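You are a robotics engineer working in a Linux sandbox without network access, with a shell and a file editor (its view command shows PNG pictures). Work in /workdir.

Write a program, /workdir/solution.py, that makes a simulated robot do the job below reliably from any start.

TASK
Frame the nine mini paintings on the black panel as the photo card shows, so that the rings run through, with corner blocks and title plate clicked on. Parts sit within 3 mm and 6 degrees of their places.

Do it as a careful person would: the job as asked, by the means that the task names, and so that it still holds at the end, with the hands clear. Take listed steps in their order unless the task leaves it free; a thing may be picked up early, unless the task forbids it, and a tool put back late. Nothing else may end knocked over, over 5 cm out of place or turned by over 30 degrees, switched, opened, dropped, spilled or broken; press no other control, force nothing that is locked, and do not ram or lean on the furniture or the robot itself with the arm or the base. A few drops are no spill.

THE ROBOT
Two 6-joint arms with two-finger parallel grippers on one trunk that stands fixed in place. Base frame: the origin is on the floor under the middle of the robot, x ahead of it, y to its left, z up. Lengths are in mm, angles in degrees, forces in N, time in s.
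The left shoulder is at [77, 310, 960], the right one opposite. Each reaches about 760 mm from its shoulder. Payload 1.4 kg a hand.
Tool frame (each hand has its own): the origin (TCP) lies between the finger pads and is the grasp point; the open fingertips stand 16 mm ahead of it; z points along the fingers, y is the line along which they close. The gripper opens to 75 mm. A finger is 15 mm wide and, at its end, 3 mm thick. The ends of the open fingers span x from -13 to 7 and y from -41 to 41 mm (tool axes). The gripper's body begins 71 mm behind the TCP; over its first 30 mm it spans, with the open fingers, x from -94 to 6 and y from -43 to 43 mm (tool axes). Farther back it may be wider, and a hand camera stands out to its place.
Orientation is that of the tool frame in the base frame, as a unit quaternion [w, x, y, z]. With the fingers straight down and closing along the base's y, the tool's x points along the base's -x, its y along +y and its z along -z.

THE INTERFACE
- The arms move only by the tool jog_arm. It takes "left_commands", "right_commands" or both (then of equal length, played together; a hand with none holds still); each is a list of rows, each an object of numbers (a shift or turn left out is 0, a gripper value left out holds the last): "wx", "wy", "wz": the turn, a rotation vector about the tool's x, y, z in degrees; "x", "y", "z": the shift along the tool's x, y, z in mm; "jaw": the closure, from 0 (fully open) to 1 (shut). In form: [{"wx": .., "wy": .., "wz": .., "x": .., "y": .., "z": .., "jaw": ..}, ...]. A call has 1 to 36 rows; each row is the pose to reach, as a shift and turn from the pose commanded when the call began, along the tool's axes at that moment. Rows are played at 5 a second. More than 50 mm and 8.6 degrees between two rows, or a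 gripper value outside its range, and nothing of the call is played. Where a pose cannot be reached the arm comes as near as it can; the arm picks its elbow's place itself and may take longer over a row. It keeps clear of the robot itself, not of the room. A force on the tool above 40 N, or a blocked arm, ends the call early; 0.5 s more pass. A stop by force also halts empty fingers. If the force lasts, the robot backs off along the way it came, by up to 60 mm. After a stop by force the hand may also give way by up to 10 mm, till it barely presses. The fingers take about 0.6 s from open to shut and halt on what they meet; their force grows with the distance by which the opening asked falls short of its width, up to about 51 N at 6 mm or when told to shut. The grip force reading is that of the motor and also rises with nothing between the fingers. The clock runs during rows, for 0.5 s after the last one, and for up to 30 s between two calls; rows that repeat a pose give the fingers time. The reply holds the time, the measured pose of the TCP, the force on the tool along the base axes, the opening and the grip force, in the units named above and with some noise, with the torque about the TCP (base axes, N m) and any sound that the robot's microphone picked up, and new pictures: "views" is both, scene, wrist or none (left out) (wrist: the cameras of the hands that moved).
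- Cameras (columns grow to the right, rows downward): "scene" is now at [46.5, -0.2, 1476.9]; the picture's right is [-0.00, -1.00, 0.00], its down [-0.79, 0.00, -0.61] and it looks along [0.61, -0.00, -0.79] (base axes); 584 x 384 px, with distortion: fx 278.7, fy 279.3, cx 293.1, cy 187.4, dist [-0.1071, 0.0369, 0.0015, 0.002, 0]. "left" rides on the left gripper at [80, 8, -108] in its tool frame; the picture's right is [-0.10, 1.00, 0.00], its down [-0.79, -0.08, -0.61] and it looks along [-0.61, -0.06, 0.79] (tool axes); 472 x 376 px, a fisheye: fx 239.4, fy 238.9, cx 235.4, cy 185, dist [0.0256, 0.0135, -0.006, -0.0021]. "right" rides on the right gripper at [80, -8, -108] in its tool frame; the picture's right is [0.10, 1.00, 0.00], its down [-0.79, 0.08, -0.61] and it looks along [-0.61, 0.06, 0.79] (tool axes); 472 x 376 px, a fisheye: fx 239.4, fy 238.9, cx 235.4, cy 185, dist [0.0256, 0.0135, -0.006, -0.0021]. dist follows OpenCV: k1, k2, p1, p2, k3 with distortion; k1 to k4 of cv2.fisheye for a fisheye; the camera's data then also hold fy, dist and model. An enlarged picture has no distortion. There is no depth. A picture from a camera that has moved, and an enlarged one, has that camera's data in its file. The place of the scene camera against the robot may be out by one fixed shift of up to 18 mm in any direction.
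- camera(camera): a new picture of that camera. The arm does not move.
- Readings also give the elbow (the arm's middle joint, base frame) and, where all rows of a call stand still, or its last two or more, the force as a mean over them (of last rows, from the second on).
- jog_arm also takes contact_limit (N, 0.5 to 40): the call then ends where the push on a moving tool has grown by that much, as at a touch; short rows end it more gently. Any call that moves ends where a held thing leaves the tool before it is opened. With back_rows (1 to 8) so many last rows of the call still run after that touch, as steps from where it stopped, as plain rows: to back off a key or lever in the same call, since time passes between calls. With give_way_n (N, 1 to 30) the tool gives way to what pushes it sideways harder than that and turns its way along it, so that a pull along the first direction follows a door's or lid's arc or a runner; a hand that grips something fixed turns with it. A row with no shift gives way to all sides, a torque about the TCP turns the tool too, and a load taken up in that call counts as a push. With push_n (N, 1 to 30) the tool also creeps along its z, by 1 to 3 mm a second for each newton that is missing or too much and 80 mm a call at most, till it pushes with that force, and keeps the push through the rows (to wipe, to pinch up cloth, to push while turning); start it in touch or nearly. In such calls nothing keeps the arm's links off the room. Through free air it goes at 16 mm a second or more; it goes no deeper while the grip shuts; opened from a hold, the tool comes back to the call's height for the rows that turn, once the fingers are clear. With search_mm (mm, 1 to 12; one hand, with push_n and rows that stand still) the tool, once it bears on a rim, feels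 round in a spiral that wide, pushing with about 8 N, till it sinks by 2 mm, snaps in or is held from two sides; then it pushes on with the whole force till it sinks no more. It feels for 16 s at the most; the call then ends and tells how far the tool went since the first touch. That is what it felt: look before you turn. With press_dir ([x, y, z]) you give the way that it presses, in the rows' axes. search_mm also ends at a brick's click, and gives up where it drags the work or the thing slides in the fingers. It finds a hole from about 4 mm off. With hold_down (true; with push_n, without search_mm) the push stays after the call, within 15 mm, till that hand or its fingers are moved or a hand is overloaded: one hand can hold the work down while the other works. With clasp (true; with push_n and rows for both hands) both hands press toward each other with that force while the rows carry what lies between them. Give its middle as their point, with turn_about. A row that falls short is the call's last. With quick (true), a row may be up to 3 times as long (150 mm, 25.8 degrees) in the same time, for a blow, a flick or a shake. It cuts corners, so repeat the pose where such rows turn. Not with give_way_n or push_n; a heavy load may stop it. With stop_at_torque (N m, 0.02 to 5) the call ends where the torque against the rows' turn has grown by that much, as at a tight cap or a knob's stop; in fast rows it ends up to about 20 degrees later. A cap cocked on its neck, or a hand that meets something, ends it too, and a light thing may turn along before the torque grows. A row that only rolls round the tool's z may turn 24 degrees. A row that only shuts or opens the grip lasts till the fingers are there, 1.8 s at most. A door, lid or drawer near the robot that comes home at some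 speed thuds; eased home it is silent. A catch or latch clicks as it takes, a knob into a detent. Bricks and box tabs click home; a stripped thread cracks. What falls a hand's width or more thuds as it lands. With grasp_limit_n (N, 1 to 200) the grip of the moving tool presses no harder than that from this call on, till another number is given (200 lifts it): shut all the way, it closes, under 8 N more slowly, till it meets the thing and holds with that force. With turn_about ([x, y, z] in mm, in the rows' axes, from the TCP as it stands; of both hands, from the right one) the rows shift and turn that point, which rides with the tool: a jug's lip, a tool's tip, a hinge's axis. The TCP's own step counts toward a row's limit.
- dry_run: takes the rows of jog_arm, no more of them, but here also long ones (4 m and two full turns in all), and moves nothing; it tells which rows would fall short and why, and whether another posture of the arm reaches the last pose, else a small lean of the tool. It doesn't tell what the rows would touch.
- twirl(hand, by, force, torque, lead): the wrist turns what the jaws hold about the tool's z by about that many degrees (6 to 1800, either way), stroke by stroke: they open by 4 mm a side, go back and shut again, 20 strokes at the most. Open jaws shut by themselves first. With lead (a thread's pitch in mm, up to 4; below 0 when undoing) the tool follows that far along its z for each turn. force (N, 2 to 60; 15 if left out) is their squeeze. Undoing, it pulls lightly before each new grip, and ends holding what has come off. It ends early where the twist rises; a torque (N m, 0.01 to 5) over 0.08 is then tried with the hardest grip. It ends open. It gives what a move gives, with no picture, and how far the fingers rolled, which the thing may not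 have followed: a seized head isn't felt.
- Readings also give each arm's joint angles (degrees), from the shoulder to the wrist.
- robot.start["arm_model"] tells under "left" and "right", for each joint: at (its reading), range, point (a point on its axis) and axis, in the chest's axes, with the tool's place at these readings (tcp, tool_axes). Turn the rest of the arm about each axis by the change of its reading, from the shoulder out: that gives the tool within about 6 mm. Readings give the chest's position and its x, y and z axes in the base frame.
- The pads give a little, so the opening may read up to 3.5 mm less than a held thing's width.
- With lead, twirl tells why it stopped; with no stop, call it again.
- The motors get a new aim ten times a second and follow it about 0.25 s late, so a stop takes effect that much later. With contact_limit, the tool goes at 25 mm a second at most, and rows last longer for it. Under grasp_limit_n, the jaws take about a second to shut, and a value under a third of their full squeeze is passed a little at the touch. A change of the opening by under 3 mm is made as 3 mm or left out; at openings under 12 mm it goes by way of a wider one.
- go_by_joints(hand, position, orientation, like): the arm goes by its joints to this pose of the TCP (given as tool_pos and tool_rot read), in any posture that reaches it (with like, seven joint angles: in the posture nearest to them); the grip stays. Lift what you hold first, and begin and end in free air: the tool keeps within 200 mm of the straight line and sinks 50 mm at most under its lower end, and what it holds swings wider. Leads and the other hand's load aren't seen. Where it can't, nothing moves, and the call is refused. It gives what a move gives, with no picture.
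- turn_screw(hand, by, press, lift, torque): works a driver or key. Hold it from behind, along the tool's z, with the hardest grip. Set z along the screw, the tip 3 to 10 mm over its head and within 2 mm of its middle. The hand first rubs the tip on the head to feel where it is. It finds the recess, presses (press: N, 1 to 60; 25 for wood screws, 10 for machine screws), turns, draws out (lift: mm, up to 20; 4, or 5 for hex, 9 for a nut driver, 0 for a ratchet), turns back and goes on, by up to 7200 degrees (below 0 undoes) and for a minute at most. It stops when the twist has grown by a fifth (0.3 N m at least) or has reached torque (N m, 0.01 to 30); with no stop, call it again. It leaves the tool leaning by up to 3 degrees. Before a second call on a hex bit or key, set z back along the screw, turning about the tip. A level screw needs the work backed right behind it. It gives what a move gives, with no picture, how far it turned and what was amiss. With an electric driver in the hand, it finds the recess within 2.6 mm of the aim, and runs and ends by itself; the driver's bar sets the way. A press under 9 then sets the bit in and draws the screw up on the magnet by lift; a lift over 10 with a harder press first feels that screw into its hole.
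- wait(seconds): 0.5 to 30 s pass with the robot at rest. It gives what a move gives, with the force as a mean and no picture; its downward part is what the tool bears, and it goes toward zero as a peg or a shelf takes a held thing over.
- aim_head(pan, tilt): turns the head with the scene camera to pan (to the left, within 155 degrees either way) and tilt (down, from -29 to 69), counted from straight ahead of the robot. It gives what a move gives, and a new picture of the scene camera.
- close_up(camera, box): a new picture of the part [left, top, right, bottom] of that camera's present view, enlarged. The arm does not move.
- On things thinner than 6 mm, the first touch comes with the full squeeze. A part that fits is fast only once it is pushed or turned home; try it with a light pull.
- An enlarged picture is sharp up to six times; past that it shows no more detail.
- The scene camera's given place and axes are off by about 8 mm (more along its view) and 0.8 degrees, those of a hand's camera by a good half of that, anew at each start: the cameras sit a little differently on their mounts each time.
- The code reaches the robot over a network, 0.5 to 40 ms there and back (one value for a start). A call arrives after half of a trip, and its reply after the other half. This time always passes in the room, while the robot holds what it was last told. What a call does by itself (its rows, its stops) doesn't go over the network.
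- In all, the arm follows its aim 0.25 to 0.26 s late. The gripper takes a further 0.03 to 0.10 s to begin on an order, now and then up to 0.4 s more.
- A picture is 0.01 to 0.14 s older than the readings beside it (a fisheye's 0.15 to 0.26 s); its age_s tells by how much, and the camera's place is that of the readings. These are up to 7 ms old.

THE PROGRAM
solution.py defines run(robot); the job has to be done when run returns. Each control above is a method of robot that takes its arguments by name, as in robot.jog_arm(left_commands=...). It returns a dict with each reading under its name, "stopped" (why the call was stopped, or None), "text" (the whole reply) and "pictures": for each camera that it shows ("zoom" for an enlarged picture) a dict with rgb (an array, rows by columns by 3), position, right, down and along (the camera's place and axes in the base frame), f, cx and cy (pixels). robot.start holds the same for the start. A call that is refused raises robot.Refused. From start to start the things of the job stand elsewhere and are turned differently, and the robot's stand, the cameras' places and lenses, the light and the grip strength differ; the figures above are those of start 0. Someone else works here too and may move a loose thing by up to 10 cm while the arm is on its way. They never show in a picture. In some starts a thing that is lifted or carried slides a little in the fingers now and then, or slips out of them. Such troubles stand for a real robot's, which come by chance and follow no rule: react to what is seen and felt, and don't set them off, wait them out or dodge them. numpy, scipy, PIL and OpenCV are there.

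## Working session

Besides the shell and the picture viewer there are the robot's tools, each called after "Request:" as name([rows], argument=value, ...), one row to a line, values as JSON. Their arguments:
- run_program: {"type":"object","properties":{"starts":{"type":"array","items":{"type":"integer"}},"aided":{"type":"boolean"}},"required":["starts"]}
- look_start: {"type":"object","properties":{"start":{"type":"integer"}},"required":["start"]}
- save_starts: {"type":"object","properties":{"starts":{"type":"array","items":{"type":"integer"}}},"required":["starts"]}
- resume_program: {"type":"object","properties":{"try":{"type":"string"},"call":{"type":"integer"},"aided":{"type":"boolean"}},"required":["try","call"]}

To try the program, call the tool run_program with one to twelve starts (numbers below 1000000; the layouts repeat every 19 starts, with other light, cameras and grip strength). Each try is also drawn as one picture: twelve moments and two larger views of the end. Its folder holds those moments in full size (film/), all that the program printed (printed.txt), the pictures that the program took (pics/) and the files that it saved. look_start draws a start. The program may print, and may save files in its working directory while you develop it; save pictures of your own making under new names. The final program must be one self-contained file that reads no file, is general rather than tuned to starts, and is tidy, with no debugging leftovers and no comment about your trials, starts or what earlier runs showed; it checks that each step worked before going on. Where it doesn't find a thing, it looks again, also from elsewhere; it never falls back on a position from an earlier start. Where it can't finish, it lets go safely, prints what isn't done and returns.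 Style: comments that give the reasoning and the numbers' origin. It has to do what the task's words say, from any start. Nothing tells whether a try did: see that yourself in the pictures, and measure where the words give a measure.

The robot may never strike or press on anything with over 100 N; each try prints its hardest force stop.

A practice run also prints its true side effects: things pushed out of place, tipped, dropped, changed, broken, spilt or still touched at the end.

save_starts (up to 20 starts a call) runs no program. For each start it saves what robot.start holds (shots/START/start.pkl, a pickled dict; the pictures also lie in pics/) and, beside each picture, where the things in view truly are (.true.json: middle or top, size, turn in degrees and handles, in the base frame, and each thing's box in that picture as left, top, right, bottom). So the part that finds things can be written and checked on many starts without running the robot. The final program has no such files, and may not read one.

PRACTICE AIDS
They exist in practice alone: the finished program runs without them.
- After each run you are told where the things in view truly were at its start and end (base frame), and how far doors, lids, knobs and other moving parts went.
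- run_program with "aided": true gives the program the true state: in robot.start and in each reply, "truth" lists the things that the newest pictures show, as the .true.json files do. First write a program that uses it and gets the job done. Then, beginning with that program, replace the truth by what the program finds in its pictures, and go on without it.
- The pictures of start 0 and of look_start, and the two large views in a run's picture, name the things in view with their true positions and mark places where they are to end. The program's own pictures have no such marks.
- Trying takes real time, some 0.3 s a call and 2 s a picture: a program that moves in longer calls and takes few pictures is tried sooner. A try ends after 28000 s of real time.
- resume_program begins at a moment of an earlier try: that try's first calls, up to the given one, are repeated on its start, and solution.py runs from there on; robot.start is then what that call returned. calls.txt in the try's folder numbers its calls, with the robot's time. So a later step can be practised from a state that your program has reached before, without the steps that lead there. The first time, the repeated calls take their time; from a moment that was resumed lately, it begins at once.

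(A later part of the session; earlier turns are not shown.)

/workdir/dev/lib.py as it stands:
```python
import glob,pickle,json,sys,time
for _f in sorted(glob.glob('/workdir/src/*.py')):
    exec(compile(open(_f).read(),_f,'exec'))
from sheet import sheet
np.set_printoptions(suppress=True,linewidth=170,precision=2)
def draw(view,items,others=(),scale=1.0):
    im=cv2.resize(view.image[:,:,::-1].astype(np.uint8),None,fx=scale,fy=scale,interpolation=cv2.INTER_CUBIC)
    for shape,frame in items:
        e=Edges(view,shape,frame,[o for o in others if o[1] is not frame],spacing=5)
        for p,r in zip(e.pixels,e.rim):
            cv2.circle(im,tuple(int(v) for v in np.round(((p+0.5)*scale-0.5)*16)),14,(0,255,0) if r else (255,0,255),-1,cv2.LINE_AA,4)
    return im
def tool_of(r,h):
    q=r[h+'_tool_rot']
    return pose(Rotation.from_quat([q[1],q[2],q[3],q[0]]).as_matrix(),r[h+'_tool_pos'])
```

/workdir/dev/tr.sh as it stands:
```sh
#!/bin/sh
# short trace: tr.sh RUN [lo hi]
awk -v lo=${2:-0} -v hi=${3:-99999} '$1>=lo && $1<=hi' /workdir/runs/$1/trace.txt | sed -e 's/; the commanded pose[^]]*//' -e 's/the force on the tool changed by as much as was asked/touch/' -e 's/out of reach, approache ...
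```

Request:
run_program(starts=[51,62,64,53,56,76])

```text
start 51: the program ran to its end; ended at 907 s after 754 calls; force stops 0; side effects: none; picture: runs/031_start51/film.png
truly, at the start (base frame, mm): backing panel middle [568.0, -10.0, 754.0], turned -90.0 degrees; mini painting middle [326.0, 259.0, 754.0], turned 94.0 degrees; mini painting middle [626.0, 277.0, 757.0], turned -52.0 degrees; mini painting middle [599.0, 173.0, 757.0], turned 141.0 degrees; mini painting middle [357.0, 354.0, 757.0], turned -69.0 degrees; mini painting middle [467.0, 177.0, 757.0], turned 32.0 degrees; mini painting middle [437.0, 510.0, 748.0], turned -43.0 degrees; mini painting middle [536.0, 503.0, 748.0], turned -116.0 degrees; mini painting middle [364.0, 143.0, 756.0], turned -53.0 degrees; mini painting middle [492.0, 276.0, 757.0], turned 92.0 degrees; frame rail middle [533.0, -210.0, 762.0], turned 0.0 degrees; frame rail middle [533.0, -260.0, 762.0], turned 0.0 degrees; frame rail middle [533.0, -310.0, 762.0], turned 0.0 degrees; frame rail middle [533.0, -360.0, 762.0], turned 0.0 degrees; corner block middle [420.0, -493.0, 755.0], turned 83.0 degrees; corner block middle [727.0, -444.0, 757.0], turned 174.0 degrees
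truly, at the end (base frame, mm): backing panel middle [422.0, -11.0, 754.0], turned -90.0 degrees; mini painting middle [503.0, 53.0, 768.0], turned -90.0 degrees; mini painting middle [502.0, -12.0, 768.0], turned -90.0 degrees; mini painting middle [502.0, -75.0, 768.0], turned -90.0 degrees; mini painting middle [438.0, 53.0, 768.0], turned -90.0 degrees; mini painting middle [438.0, -11.0, 768.0], turned -91.0 degrees; mini painting middle [437.0, -75.0, 768.0], turned -90.0 degrees; mini painting middle [375.0, 54.0, 768.0], turned -90.0 degrees; mini painting middle [374.0, -11.0, 768.0], turned -91.0 degrees; mini painting middle [374.0, -75.0, 768.0], turned -90.0 degrees; frame rail middle [549.0, -11.0, 765.0], turned 90.0 degrees; frame rail middle [327.0, -11.0, 765.0], turned 90.0 degrees; frame rail middle [437.0, -122.0, 765.0], turned 0.0 degrees; frame rail middle [438.0, 100.0, 765.0], turned 0.0 degrees; corner block middle [327.0, 100.0, 770.0], turned 179.0 degrees; corner block middle [549.0, 100.0, 770.0], turned 0.0 degrees
Done: all parts are in place.

start 62: the program ran to its end; ended at 988 s after 846 calls; force stops 0; side effects: none; picture: runs/031_start62/film.png
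truly, at the start (base frame, mm): backing panel middle [516.0, 15.0, 754.0], turned -89.0 degrees; mini painting middle [351.0, 238.0, 757.0], turned -89.0 degrees; mini painting middle [362.0, 381.0, 757.0], turned 122.0 degrees; mini painting middle [297.0, 129.0, 748.0], turned -55.0 degrees; mini painting middle [594.0, 501.0, 748.0], turned 25.0 degrees; mini painting middle [378.0, 508.0, 748.0], turned -102.0 degrees; mini painting middle [568.0, 302.0, 757.0], turned 12.0 degrees; mini painting middle [275.0, 330.0, 753.0], turned 178.0 degrees; mini painting middle [315.0, -59.0, 748.0], turned -120.0 degrees; mini painting middle [443.0, 300.0, 757.0], turned 92.0 degrees; frame rail middle [346.0, -166.0, 762.0], turned 7.0 degrees; frame rail middle [480.0, -228.0, 762.0], turned 2.0 degrees; frame rail middle [481.0, -278.0, 762.0], turned 2.0 degrees; frame rail middle [483.0, -328.0, 762.0], turned 2.0 degrees; corner block middle [398.0, -395.0, 766.0], turned 74.0 degrees; corner block middle [672.0, -470.0, 757.0], turned -143.0 degrees
truly, at the end (base frame, mm): backing panel middle [408.0, 17.0, 754.0], turned -89.0 degrees; mini painting middle [486.0, 83.0, 768.0], turned -89.0 degrees; mini painting middle [487.0, 18.0, 768.0], turned -89.0 degrees; mini painting middle [489.0, -46.0, 768.0], turned -89.0 degrees; mini painting middle [422.0, 81.0, 768.0], turned -89.0 degrees; mini painting middle [424.0, 17.0, 768.0], turned -88.0 degrees; mini painting middle [425.0, -47.0, 768.0], turned -88.0 degrees; mini painting middle [358.0, 79.0, 768.0], turned -89.0 degrees; mini painting middle [360.0, 15.0, 768.0], turned -89.0 degrees; mini painting middle [361.0, -48.0, 768.0], turned -89.0 degrees; frame rail middle [426.0, -94.0, 765.0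], turned 1.0 degrees; frame rail middle [313.0, 14.0, 765.0], turned 91.0 degrees; frame rail middle [535.0, 20.0, 765.0], turned 92.0 degrees; frame rail middle [421.0, 128.0, 765.0], turned 1.0 degrees; corner block middle [316.0, -97.0, 770.0], turned -179.0 degrees; corner block middle [532.0, 131.0, 770.0], turned 3.0 degrees
Looking again: the painting 5 is not where it was
Looking again: the painting 4 does not go onto its seat
Done: all parts are in place.

start 64: the program ran to its end; ended at 871 s after 734 calls; force stops 0; side effects: none; picture: runs/031_start64/film.png
truly, at the start (base frame, mm): backing panel middle [562.0, 73.0, 754.0], turned -91.0 degrees; mini painting middle [633.0, 499.0, 754.0], turned -37.0 degrees; mini painting middle [608.0, 380.0, 757.0], turned 12.0 degrees; mini painting middle [544.0, 559.0, 748.0], turned 160.0 degrees; mini painting middle [364.0, 366.0, 757.0], turned -171.0 degrees; mini painting middle [358.0, 172.0, 748.0], turned -13.0 degrees; mini painting middle [376.0, 443.0, 757.0], turned 4.0 degrees; mini painting middle [458.0, 434.0, 757.0], turned 66.0 degrees; mini painting middle [463.0, 264.0, 757.0], turned 0.0 degrees; mini painting middle [493.0, 350.0, 757.0], turned 92.0 degrees; frame rail middle [480.0, -489.0, 753.0], turned 178.0 degrees; frame rail middle [533.0, -210.0, 762.0], turned 0.0 degrees; frame rail middle [441.0, -255.0, 762.0], turned 7.0 degrees; frame rail middle [533.0, -310.0, 762.0], turned 0.0 degrees; corner block middle [351.0, 14.0, 757.0], turned -98.0 degrees; corner block middle [386.0, -161.0, 766.0], turned -20.0 degrees
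truly, at the end (base frame, mm): backing panel middle [422.0, 75.0, 754.0], turned -91.0 degrees; mini painting middle [503.0, 139.0, 768.0], turned -91.0 degrees; mini painting middle [503.0, 75.0, 768.0], turned -91.0 degrees; mini painting middle [502.0, 10.0, 768.0], turned -91.0 degrees; mini painting middle [439.0, 139.0, 768.0], turned -91.0 degrees; mini painting middle [438.0, 75.0, 768.0], turned -91.0 degrees; mini painting middle [438.0, 12.0, 768.0], turned -91.0 degrees; mini painting middle [375.0, 139.0, 768.0], turned -91.0 degrees; mini painting middle [374.0, 76.0, 768.0], turned -91.0 degrees; mini painting middle [373.0, 12.0, 768.0], turned -91.0 degrees; frame rail middle [439.0, 186.0, 765.0], turned 179.0 degrees; frame rail middle [549.0, 74.0, 765.0], turned -91.0 degrees; frame rail middle [328.0, 76.0, 765.0], turned 90.0 degrees; frame rail middle [437.0, -36.0, 765.0], turned 0.0 degrees; corner block middle [328.0, 187.0, 770.0], turned -92.0 degrees; corner block middle [548.0, -37.0, 770.0], turned -91.0 degrees
Done: all parts are in place.

start 53: the program ran to its end; ended at 780 s after 663 calls; force stops 0; side effects: none; picture: runs/031_start53/film.png
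truly, at the start (base frame, mm): backing panel middle [518.0, 90.0, 754.0], turned -90.0 degrees; mini painting middle [643.0, 519.0, 748.0], turned -14.0 degrees; mini painting middle [543.0, 263.0, 755.0], turned 165.0 degrees; mini painting middle [453.0, 503.0, 757.0], turned -11.0 degrees; mini painting middle [516.0, 602.0, 748.0], turned 81.0 degrees; mini painting middle [463.0, 277.0, 757.0], turned -142.0 degrees; mini painting middle [514.0, 410.0, 757.0], turned -166.0 degrees; mini painting middle [315.0, 202.0, 748.0], turned 21.0 degrees; mini painting middle [330.0, 306.0, 757.0], turned -88.0 degrees; mini painting middle [424.0, 382.0, 757.0], turned -176.0 degrees; frame rail middle [483.0, -110.0, 762.0], turned 0.0 degrees; frame rail middle [483.0, -160.0, 762.0], turned 0.0 degrees; frame rail middle [483.0, -210.0, 762.0], turned 0.0 degrees; frame rail middle [483.0, -260.0, 762.0], turned 0.0 degrees; corner block middle [323.0, -56.0, 757.0], turned 102.0 degrees; corner block middle [349.0, -323.0, 766.0], turned -146.0 degrees
truly, at the end (base frame, mm): backing panel middle [405.0, 94.0, 754.0], turned -89.0 degrees; mini painting middle [484.0, 160.0, 768.0], turned -89.0 degrees; mini painting middle [485.0, 96.0, 768.0], turned -89.0 degrees; mini painting middle [487.0, 32.0, 768.0], turned -89.0 degrees; mini painting middle [420.0, 158.0, 768.0], turned -89.0 degrees; mini painting middle [421.0, 95.0, 768.0], turned -89.0 degrees; mini painting middle [423.0, 31.0, 768.0], turned -89.0 degrees; mini painting middle [355.0, 156.0, 768.0], turned -89.0 degrees; mini painting middle [357.0, 93.0, 768.0], turned -88.0 degrees; mini painting middle [359.0, 29.0, 768.0], turned -88.0 degrees; frame rail middle [418.0, 205.0, 765.0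], turned 1.0 degrees; frame rail middle [424.0, -17.0, 765.0], turned 2.0 degrees; frame rail middle [532.0, 97.0, 765.0], turned -89.0 degrees; frame rail middle [310.0, 91.0, 765.0], turned 91.0 degrees; corner block middle [307.0, 202.0, 770.0], turned -178.0 degrees; corner block middle [535.0, -14.0, 770.0], turned 91.0 degrees
Done: all parts are in place.

start 56: the program ran to its end; ended at 866 s after 718 calls; force stops 0; side effects: none; picture: runs/031_start56/film.png
truly, at the start (base frame, mm): backing panel middle [468.0, -60.0, 754.0], turned -90.0 degrees; mini painting middle [415.0, 145.0, 757.0], turned -50.0 degrees; mini painting middle [516.0, 136.0, 757.0], turned 20.0 degrees; mini painting middle [252.0, 44.0, 748.0], turned 1.0 degrees; mini painting middle [518.0, 249.0, 757.0], turned 179.0 degrees; mini painting middle [263.0, 361.0, 757.0], turned 17.0 degrees; mini painting middle [337.0, 365.0, 757.0], turned 87.0 degrees; mini painting middle [277.0, 130.0, 757.0], turned -84.0 degrees; mini painting middle [456.0, 414.0, 753.0], turned -36.0 degrees; mini painting middle [405.0, 232.0, 757.0], turned -78.0 degrees; frame rail middle [300.0, -237.0, 762.0], turned 2.0 degrees; frame rail middle [444.0, -296.0, 762.0], turned 2.0 degrees; frame rail middle [445.0, -346.0, 762.0], turned 2.0 degrees; frame rail middle [447.0, -396.0, 762.0], turned 2.0 degrees; corner block middle [670.0, -459.0, 757.0], turned -1.0 degrees; corner block middle [440.0, -243.0, 766.0], turned 91.0 degrees
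truly, at the end (base frame, mm): backing panel middle [392.0, -60.0, 754.0], turned -91.0 degrees; mini painting middle [473.0, 3.0, 768.0], turned -91.0 degrees; mini painting middle [472.0, -61.0, 768.0], turned -92.0 degrees; mini painting middle [471.0, -125.0, 768.0], turned -91.0 degrees; mini painting middle [409.0, 5.0, 768.0], turned -91.0 degrees; mini painting middle [408.0, -59.0, 768.0], turned -91.0 degrees; mini painting middle [406.0, -124.0, 768.0], turned -91.0 degrees; mini painting middle [344.0, 5.0, 768.0], turned -91.0 degrees; mini painting middle [343.0, -59.0, 768.0], turned -91.0 degrees; mini painting middle [343.0, -123.0, 768.0], turned -91.0 degrees; frame rail middle [519.0, -62.0, 765.0], turned -91.0 degrees; frame rail middle [406.0, -171.0, 765.0], turned -1.0 degrees; frame rail middle [409.0, 51.0, 765.0], turned -1.0 degrees; frame rail middle [297.0, -58.0, 765.0], turned 89.0 degrees; corner block middle [520.0, 50.0, 770.0], turned 89.0 degrees; corner block middle [295.0, -169.0, 770.0], turned -91.0 degrees
Looking again: the title plate is not where it was
Done: all parts are in place.

start 76: the program ran to its end; ended at 985 s after 798 calls; force stops 0; side effects: none; picture: runs/031_start76/film.png
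truly, at the start (base frame, mm): backing panel middle [564.0, -52.0, 754.0], turned -93.0 degrees; mini painting middle [498.0, 155.0, 757.0], turned 92.0 degrees; mini painting middle [605.0, 151.0, 757.0], turned 171.0 degrees; mini painting middle [364.0, 80.0, 748.0], turned 19.0 degrees; mini painting middle [399.0, 412.0, 753.0], turned 79.0 degrees; mini painting middle [628.0, 452.0, 748.0], turned -38.0 degrees; mini painting middle [329.0, 413.0, 753.0], turned 95.0 degrees; mini painting middle [345.0, 180.0, 757.0], turned -164.0 degrees; mini painting middle [513.0, 349.0, 757.0], turned 178.0 degrees; mini painting middle [533.0, 270.0, 757.0], turned 5.0 degrees; frame rail middle [547.0, -236.0, 762.0], turned 1.0 degrees; frame rail middle [547.0, -286.0, 762.0], turned 1.0 degrees; frame rail middle [487.0, -338.0, 762.0], turned 174.0 degrees; frame rail middle [548.0, -386.0, 762.0], turned 1.0 degrees; corner block middle [671.0, -551.0, 757.0], turned 65.0 degrees; corner block middle [341.0, -368.0, 755.0], turned 91.0 degrees
truly, at the end (base frame, mm): backing panel middle [431.0, -54.0, 754.0], turned -93.0 degrees; mini painting middle [515.0, 6.0, 768.0], turned -93.0 degrees; mini painting middle [511.0, -58.0, 768.0], turned -94.0 degrees; mini painting middle [508.0, -122.0, 768.0], turned -93.0 degrees; mini painting middle [451.0, 9.0, 768.0], turned -93.0 degrees; mini painting middle [447.0, -54.0, 768.0], turned -94.0 degrees; mini painting middle [443.0, -118.0, 768.0], turned -93.0 degrees; mini painting middle [387.0, 13.0, 768.0], turned -93.0 degrees; mini painting middle [384.0, -50.0, 768.0], turned -93.0 degrees; mini painting middle [380.0, -115.0, 768.0], turned -93.0 degrees; frame rail middle [454.0, 56.0, 765.0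], turned -3.0 degrees; frame rail middle [558.0, -61.0, 765.0], turned 87.0 degrees; frame rail middle [336.0, -48.0, 765.0], turned -93.0 degrees; frame rail middle [441.0, -165.0, 765.0], turned -3.0 degrees; corner block middle [551.0, -172.0, 770.0], turned -3.0 degrees; corner block middle [564.0, 50.0, 770.0], turned -3.0 degrees
Done: all parts are in place.
```

```bash
cd /workdir/dev; cat fin.py; python3 fin.py 031; for r in 51 62 64 53 56 76; do echo "== $r"; grep -h "TROUBLE\|REVISIT\|SITS.*\(False\|None\)\|PRESS.*False\|END\|thud\|identify" ../runs/031_start$r/trace.txt | sed 's/  */ /g' | cut -c1-150; done; python3 k8.py 031 | sed 's/np.float64//g'
```

```text
"""fin.py RUNPREFIX: last head survey of each run, cropped to card + panel"""
from lib import *
import os
def pic(run,name):
    p=json.load(open('../runs/%s/pics/%s.json'%(run,name))); p['rgb']=cv2.imread('../runs/%s/pics/%s.png'%(run,name))[:,:,::-1]; return p
def names(run): return sorted((os.path.basename(f)[:-5] for f in glob.glob('../runs/%s/pics/*.json'%run) if 'true' not in f),key=lambda s:int(s.split('_')[0]))
def surveys(run):
    N=names(run); out=[]; cur=[]
    for n in N:
        p=json.load(open('../runs/%s/pics/%s.json'%(run,n)))
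        if 'zoom' in n and p['position'][2]>1400 and 700<p['f']<900:
            cur.append(n)
            if len(cur)==6: out.append(cur); cur=[]
        else: cur=[]
    return out
if __name__=='__main__':
    ims=[];lab=[]
    for d in sorted(sum([glob.glob('../runs/%s*'%a) for a in sys.argv[1:]],[])):
        run=os.path.basename(d); S=surveys(run)
        if not S: continue
        S=[s for s in S if abs(pic(run,s[0])['along'][1])<0.1]
        p=stitched([pic(run,n) for n in S[-1]]); v=View(p,given_pose(p))
        sv=Survey(v,table_grid(750,8)[25:85,45:170]); g=cv2.blur(np.float32(sv.evidence[PAINTING]),(150,120)); g[:int(g.shape[0]*.45)]=0; g[:,:450]=0; g[:,1200:]=0
        y,x=np.unravel_index(g.argmax(),g.shape); x=int(np.clip(x,200,g.shape[1]-200))
        im=p['rgb'][:,:,::-1]; ims.append(np.ascontiguousarray(im[0:min(im.shape[0],600),x-190:x+190])); lab.append(run[4:]+' '+open(d+'/printed.txt').read().strip().split('\n')[-1][:14])
    sheet(ims,'../view/fin.jpg',4,None,lab)
== 51
 11 6 identify changed title plate
 754 907 END real 1207
== 62
 11 8 identify changed title plate
 395 478 TROUBLE the painting 5 is not where it was
 616 710 TROUBLE the painting 4 does not go onto its seat
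 846 987 END real 1373
== 64
 734 871 END real 1157
== 53
 11 7 identify changed title plate
 663 780 END real 1018
== 56
 11 7 identify changed title plate
 206 258 TROUBLE the title plate is not where it was
 213 260 identify changed title plate
 213 260 REVISIT rail 1
 718 866 END real 1148
== 76
 269 321 SITS corner block False s0.47 n110/3 0.47[0. 0. 0. 0. 0. 0.] 0.29[-0. -2.1 -0.7 0.4 -0. -0. ] 0.23[ 0. -1. 6.2 0.9 -0.6 -0. ]
 285 340 REVISIT rail 2
 288 350 REVISIT corner block 2
 798 985 END real 1310
031_start76 269 321 SITS corner block False s0.47 n110/3 0.47[0. 0. 0. 0. 0. 0.] 0.29[-0. -2.1 -0.7 0.4 -0. -0. ] 0.23[ 0. -1. 6.2 0.9 -0.6 -0. ]
rail 26 pct [-0.3 -0.1  0.1  0.6  0.9  1.1] [((0.9), '031_start64', '590'), ((1.0), '031_start51', '442'), ((1.1), '031_start76', '593'), ((1.3), '031_start51', '81')]
corner 24 pct [1.2 1.8 2.3 2.9 3.6 3.8] [((3.6), '031_start53', '650'), ((3.6), '031_start76', '713'), ((3.9), '031_start64', '721'), ((4.6), '031_start62', '770')]
title 6 pct [0.1 1.7 1.8 2.4 2.7 2.8] [((1.7), '031_start56', '272'), ((1.9), '031_start76', '214'), ((2.6), '031_start51', '170'), ((2.9), '031_start64', '69')]
painting 54 pct [0.3 1.  1.2 1.4 1.5 1.7] [((1.6), '031_start76', '447'), ((1.8), '031_start64', '448'), ((1.8), '031_start76', '474'), ((2.0), '031_start76', '417')]
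seat rail [ 0  0  2 16  5  1  0  0  0  0  0  0  0  0  0  0  0  0  0]
seat corner [ 0  0  0  0  0  0  0  0  6 11  5  2  1  0  0  0  0  0  0]
seat title [0 0 0 2 3 1 0 0 0 2 0 0 0 0 0 0 0 0 0]
seat painting [ 0  0  0 14 35  3  2  1  1  0  1  3  0  0  1  0  0  0  0]
bins [-3 -2 -1  0  1  2  3  4  5  6  7  8  9 10 11 12 13 14 15]
```

View /workdir/view/fin.jpg

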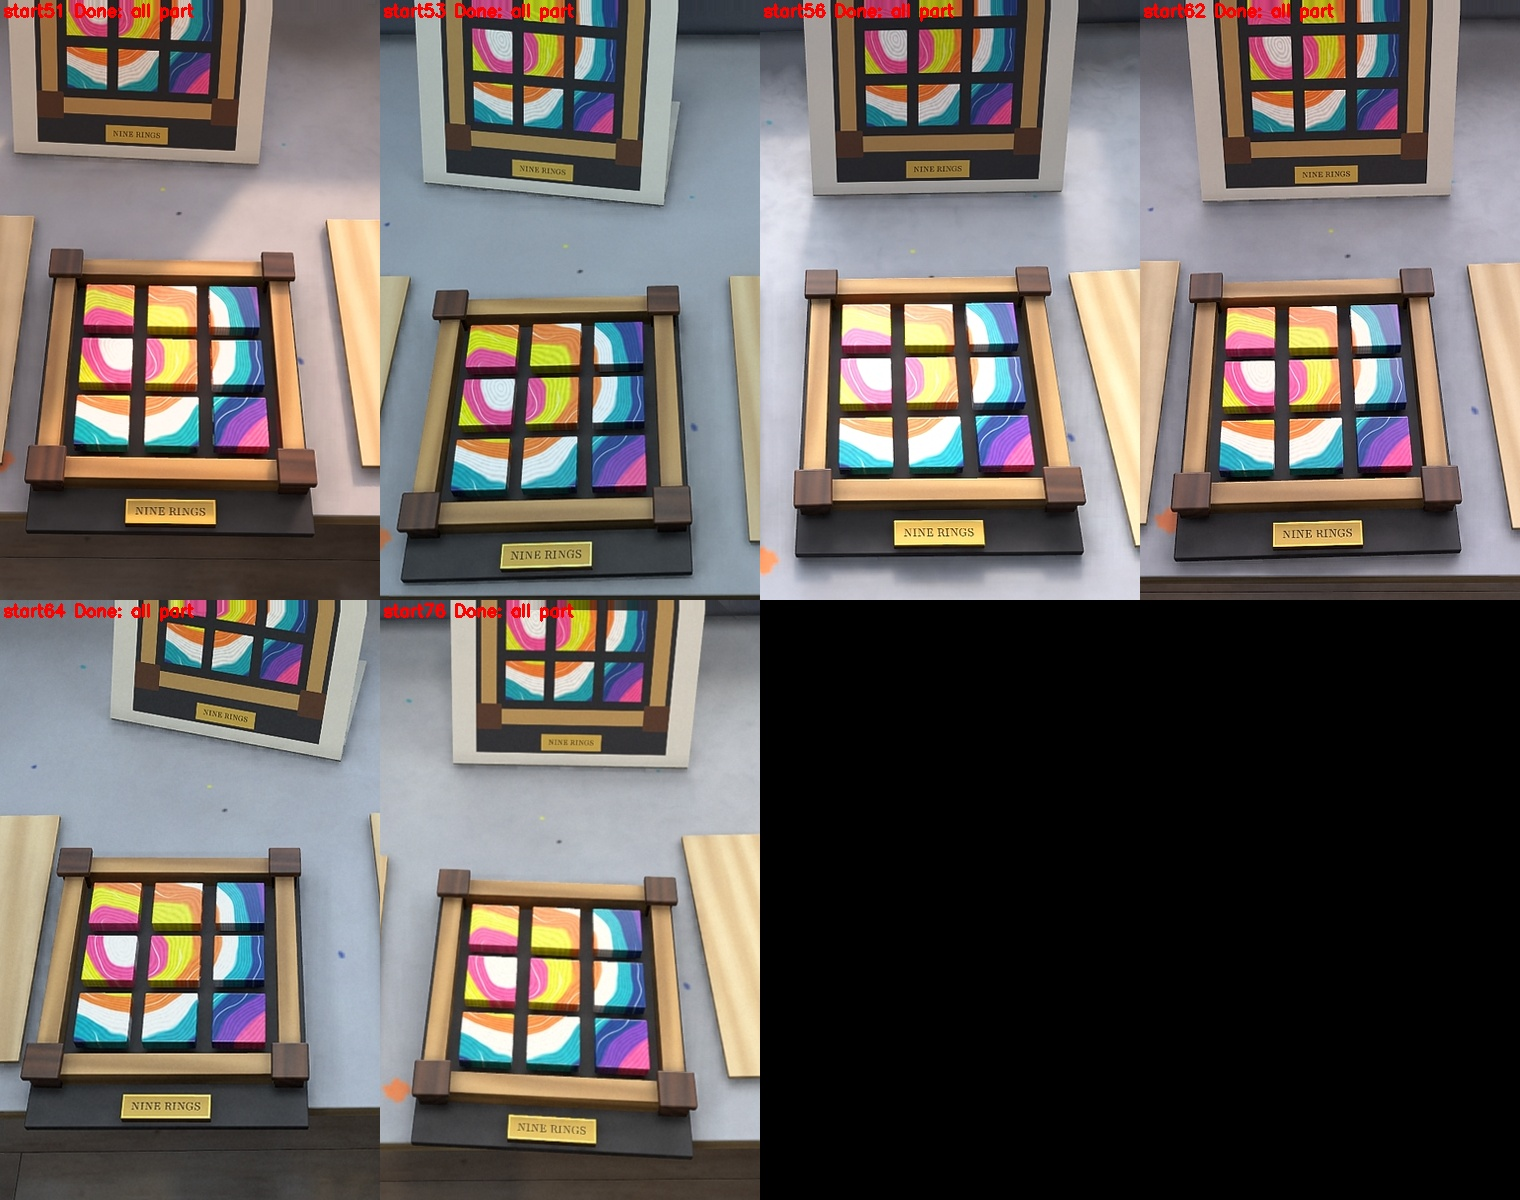

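View /workdir/runs/031_start64/film.png

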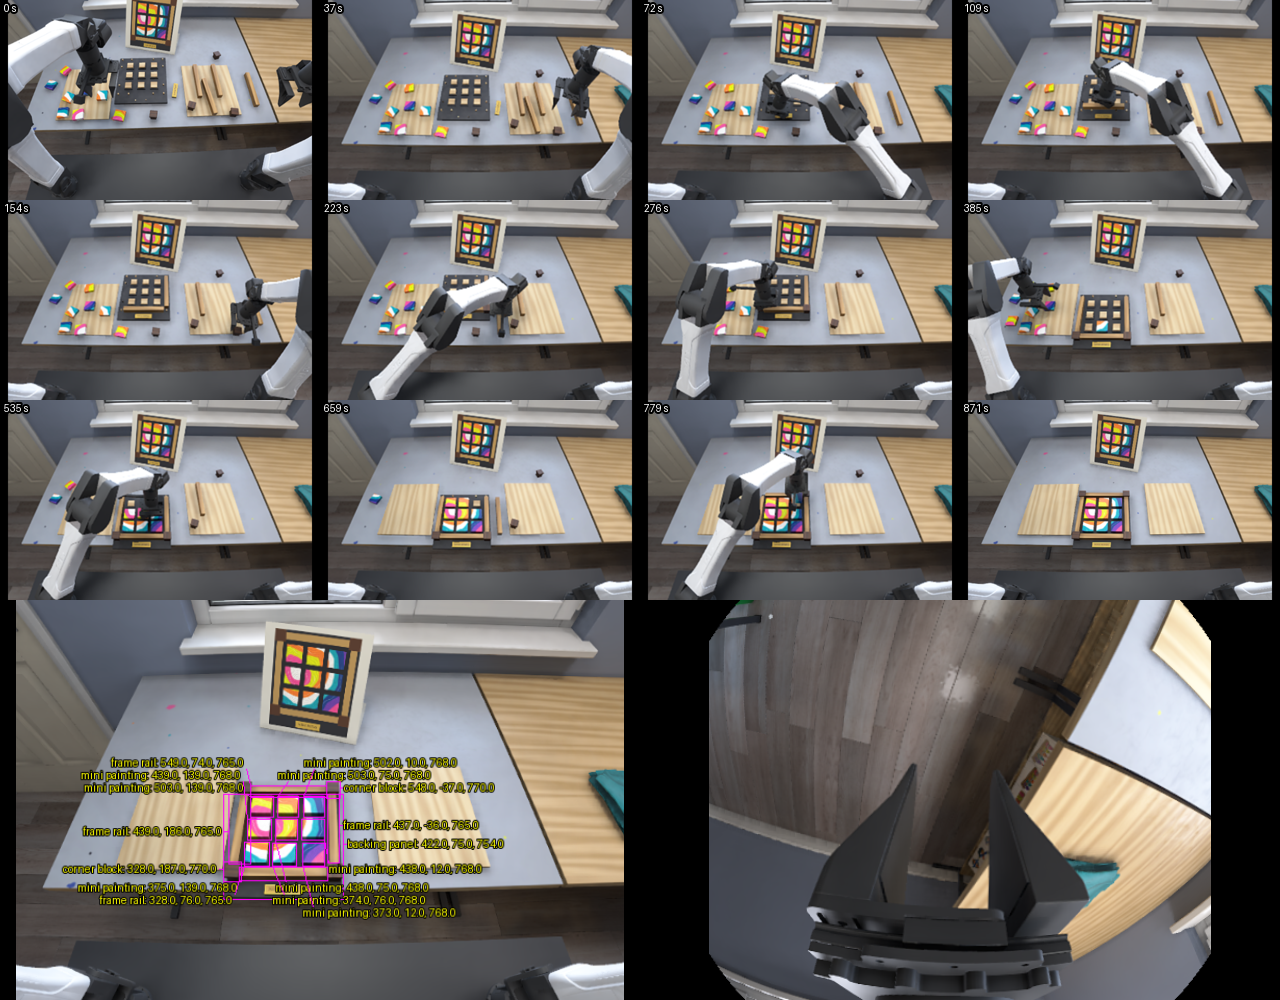

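```bash
cd /workdir/dev && grep -n "def station" -B2 -A40 ../src/45_bench.py; W=150 ./tr.sh 031_start62 540 640 | grep -v "loc panel" | head -70
```

```text
318-        self.panel = frame
319-
320:    def station(self):
321-        """Where the panel is to lie for the work, and the room that it sweeps on the way there.
322-
323-        The hands reach all seats upright once the middle pad is 410 mm ahead of the
324-        robot. For that its rim may jut over the table's edge.
325-        """
326-        corners = transform(self.panel, PANEL.solids[0].hull()[:4])
327-        inward, sideways, _ = self.edge[:3, :3].T
328-        pull = min(self.from_edge(corners).min() + self.OVERHANG, self.panel[0, 3] - 410)
329-        ground = Terrain([(BOARD, frame) for frame in self.boards], self.level)
330-        rim = transform(self.panel, Shape(PANEL.solids[0]).skin(10))
331-        while pull > 20:
332-            for aside in sorted(range(-40, 41, 5), key=abs):
333-                move = aside * sideways - pull * inward
334-                if ground.at(rim + move, 8).max() < self.level + 1:
335-                    outline = cv2.convexHull(np.float32(np.vstack([corners, corners + move])[:, :2]))[:, 0]
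336-                    rings = [np.column_stack([outline, np.full(len(outline), self.level + z)]) for z in (0, 40)]
337-                    return shift(*move) @ self.panel, Shape(Solid(rings, rounding=5))
338-            pull -= 10
339-        return None, None
340-
341-    @staticmethod
342-    def lyings_near(survey, ground, kind, middle, yaw):
343-        """Poses of a part in a patch, for each way in which it can lie there."""
344-        eye, frames = survey.view.camera[:3, 3], []
345-        for lying in kind.lyings:
346-            if kind is RAIL:
347-                yaws = yaw + np.array([-1.5, 0, 1.5])
348-            elif kind is PLATE:
349-                yaws = yaw + np.arange(-10, 11, 5)
350-            else:
351-                yaws = np.arange(0, 90 if abs(lying[2, 2]) > 0.9 else 360, 10)
352-            for extra in yaws:
353-                frame = turn(z=extra) @ lying @ shift(*-kind.middle)
354-                height = ground.at(middle) - transform(frame, kind.skin)[:, 2].min()
355-                place = eye + (middle - eye) * (height - eye[2]) / (middle[2] - eye[2])
356-                frames.append(shift(*place) @ frame)
357-        return frames
358-
359-    def fit_part(self, survey, ground, kind, frames):
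360-        """The best fit of a part from these rough poses, and its score."""
 540 642 load s0.83 n166/9 [-0.3 -0. -0.7 -0.1 -0.1 -0. ] w 49.6
 543 647 load s0.90 n83/2 [ 0. 0. 0. -0. -0. 0.] w 49.4
 543 647 seat [ 0.4 3. 38.8 -0.2 0.2 0.3] zmax 38.9
 546 650 load s0.87 n77/2 [ 0. -0. 0. -0. -0. 0.] w 49.4
 546 650 seat [-0.2 -1.6 10.3 0.1 -0.1 0.1] zmax 10.4
 549 652 load s0.87 n77/2 [ 0. -0. 0. -0. -0. 0.] w 49.4
 549 652 seat [ 1.2 -0.2 10. 0.2 -0.3 -0.2] zmax 10.1
 552 654 load s0.85 n77/2 [ 0. -0. 0. -0. -0. 0.] w 49.4
 552 654 seat [ 0.9 -0.9 10. -0. -0.3 -0.2] zmax 10.1
 555 656 load s0.86 n77/2 [ 0. 0. -0. -0. -0. 0.] w 49.4
 555 656 seat [-1.5 0.1 13. 0.1 0.4 -0.2] zmax 13.1
 558 658 load s0.83 n77/2 [ 0. -0. 0. -0. -0. 0.] w 49.4
 558 658 seat [-1.2 0.5 12.7 0.2 0.5 -0.1] zmax 12.9
 559 660 ! ["stopped in row 4 (left hand): touch]
 560 661 ! ["stopped in row 3 (left hand): touch]
 560 661 lower short 8.9 F [0.9 0.5 0.8]
 562 662 load s0.96 n56/2 [ 0.6 -0. -0.5 -0. 0.7 0.1] w 49.4
 562 662 seat [-2. 0. 8.3 -0.4 0.9 0.4] zmax 8.7
 566 666 load s0.84 n75/2 [-0. 0. -0. -0. 0. 0.] w 49.4
 566 666 seat [ 2. 0.1 12.9 0.3 0.1 -0.1] zmax 13.0
 569 668 load s0.81 n75/2 [-0. 0. -0. -0. 0. 0.] w 49.4
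 569 668 seat [ 1.9 -0.1 12.5 0.3 0.1 -0.1] zmax 12.6
 572 670 load s0.83 n75/2 [-0. -0. -0. -0. 0. 0.] w 49.4
 572 670 seat [ 1.7 -0.2 12.3 0.3 0.1 -0.1] zmax 12.4
 575 672 load s0.81 n75/2 [-0. 0. -0. -0. 0. 0.] w 49.4
 575 672 seat [ 1.5 -0.8 11.2 -0.2 -0.3 -0.1] zmax 11.3
 578 674 load s0.78 n76/9 [-0. 0. -0. -0. 0. 0.] w 49.4
 578 674 seat [ 0.9 0.2 11.1 -0.2 -0.3 -0.1] zmax 11.2
 579 676 ! ["stopped in row 3 (left hand): touch]
 580 677 ! ["stopped in row 3 (left hand): touch]
 581 678 ! ["stopped in row 4 (left hand): touch]
 581 678 lower short 6.7 F [ 1.6 0.5 -0.5]
 583 679 load s0.95 n55/9 [ 0.4 0. -0.6 -0.1 2.4 0.1] w 49.4
 583 679 seat [-0.3 0.2 4.2 0.1 2.2 0. ] zmax 4.9
 587 683 load s0.81 n73/2 [-0. 0. -0. -0. 0. 0.] w 49.4
 587 683 seat [ 1.8 -1.3 13.8 0.2 0.8 -0.3] zmax 14.1
 590 685 load s0.82 n73/2 [-0. 0. -0. -0. 0. 0.] w 49.4
 590 685 seat [ 1.8 -0.6 11.9 0.3 0.4 -0.2] zmax 12.1
 591 686 ! ["stopped in row 3 (left hand): touch]
 592 687 ! ["stopped in row 4 (left hand): touch]
 593 689 ! ["stopped in row 4 (left hand): touch]
 593 689 lower short 9.6 F [ 0.8 -0.7 1.7]
 595 690 load s0.87 n70/9 [ 0.3 -0. -1.6 -0. 7. 0. ] w 49.4
 595 690 seat [ 4.8 0.2 6.8 -0.1 5.9 0.1] zmax 8.5
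 599 693 load s0.82 n69/9 [ 0.7 0. 0.2 -0. 1.8 0. ] w 49.4
 599 693 seat [ 0.6 -0.3 11.4 -0.1 1.9 -0. ] zmax 11.9
 602 695 load s0.88 n48/2 [0. 0. 0. 0. 0. 0.] w 49.4
 602 695 seat [ 2.6 -0.1 10.5 0.2 0.5 -0. ] zmax 10.7
 603 697 ! ["stopped in row 4 (left hand): touch]
 604 698 ! ["stopped in row 3 (left hand): touch]
 605 699 ! ["stopped in row 3 (left hand): touch]
 605 699 lower short 7.0 F [ 1.4 -0.8 0.3]
 607 700 load s0.88 n46/9 [ 0.7 0. -0.8 0. 4.6 -0. ] w 49.6
 607 700 seat [ 0.3 0.3 3.8 -0.1 4.8 -0. ] zmax 5.2
 611 704 load s0.91 n48/2 [-0. 0. -0. 0. -0. 0.] w 49.6
 611 704 seat [ 3.3 -0.1 11.8 0.3 0.4 -0.2] zmax 12.0
 612 706 ! ["stopped in row 4 (left hand): touch]
 613 707 ! ["stopped in row 4 (left hand): touch]
 613 707 lower short 10.3 F [1.8 0. 0.7]
 615 708 load s0.90 n44/9 [ 0.5 0. -0.9 0. 2.5 -0. ] w 49.6
 615 708 seat [ 3.1 0.4 7.9 -0.2 1.6 -0. ] zmax 8.4
 616 710 TROUBLE the painting 4 does not go onto its seat
 620 717 load s0.82 n164/9 [-0.4 -0. 0.6 -0. 0.4 0. ] w 49.6
 621 719 ! ["stopped in row 5 (left hand): touch]
 622 720 ! ["stopped in row 2 (left hand): touch]
 623 721 ! ["stopped in row 2 (left hand): touch]
 623 721 lower short 5.4 F [ 0.5 -0.3 -1. ]
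 632 728 survey 18 new [] panel [418.1 10.7 761.2] -88.3 edge [244.5 8.6 749.6]
 632 728 home pa8:0.88/0.4/0.5 pa6:0.92/0.5/0.1 pa0:0.93/0.6/0.3 pa1:0.97/0.4/0.6 pa5:0.88/0.5/0.2 ti0:0.93/0.1/0.2 co2:0.75/0.8/1.2 co3:0.73/0.7/1.1 
 632 728 STEP painting 4 [367.3 223.5 758.6] left cost 1.9 lean 0 seat 3 [-64. 0. 7.5]
```

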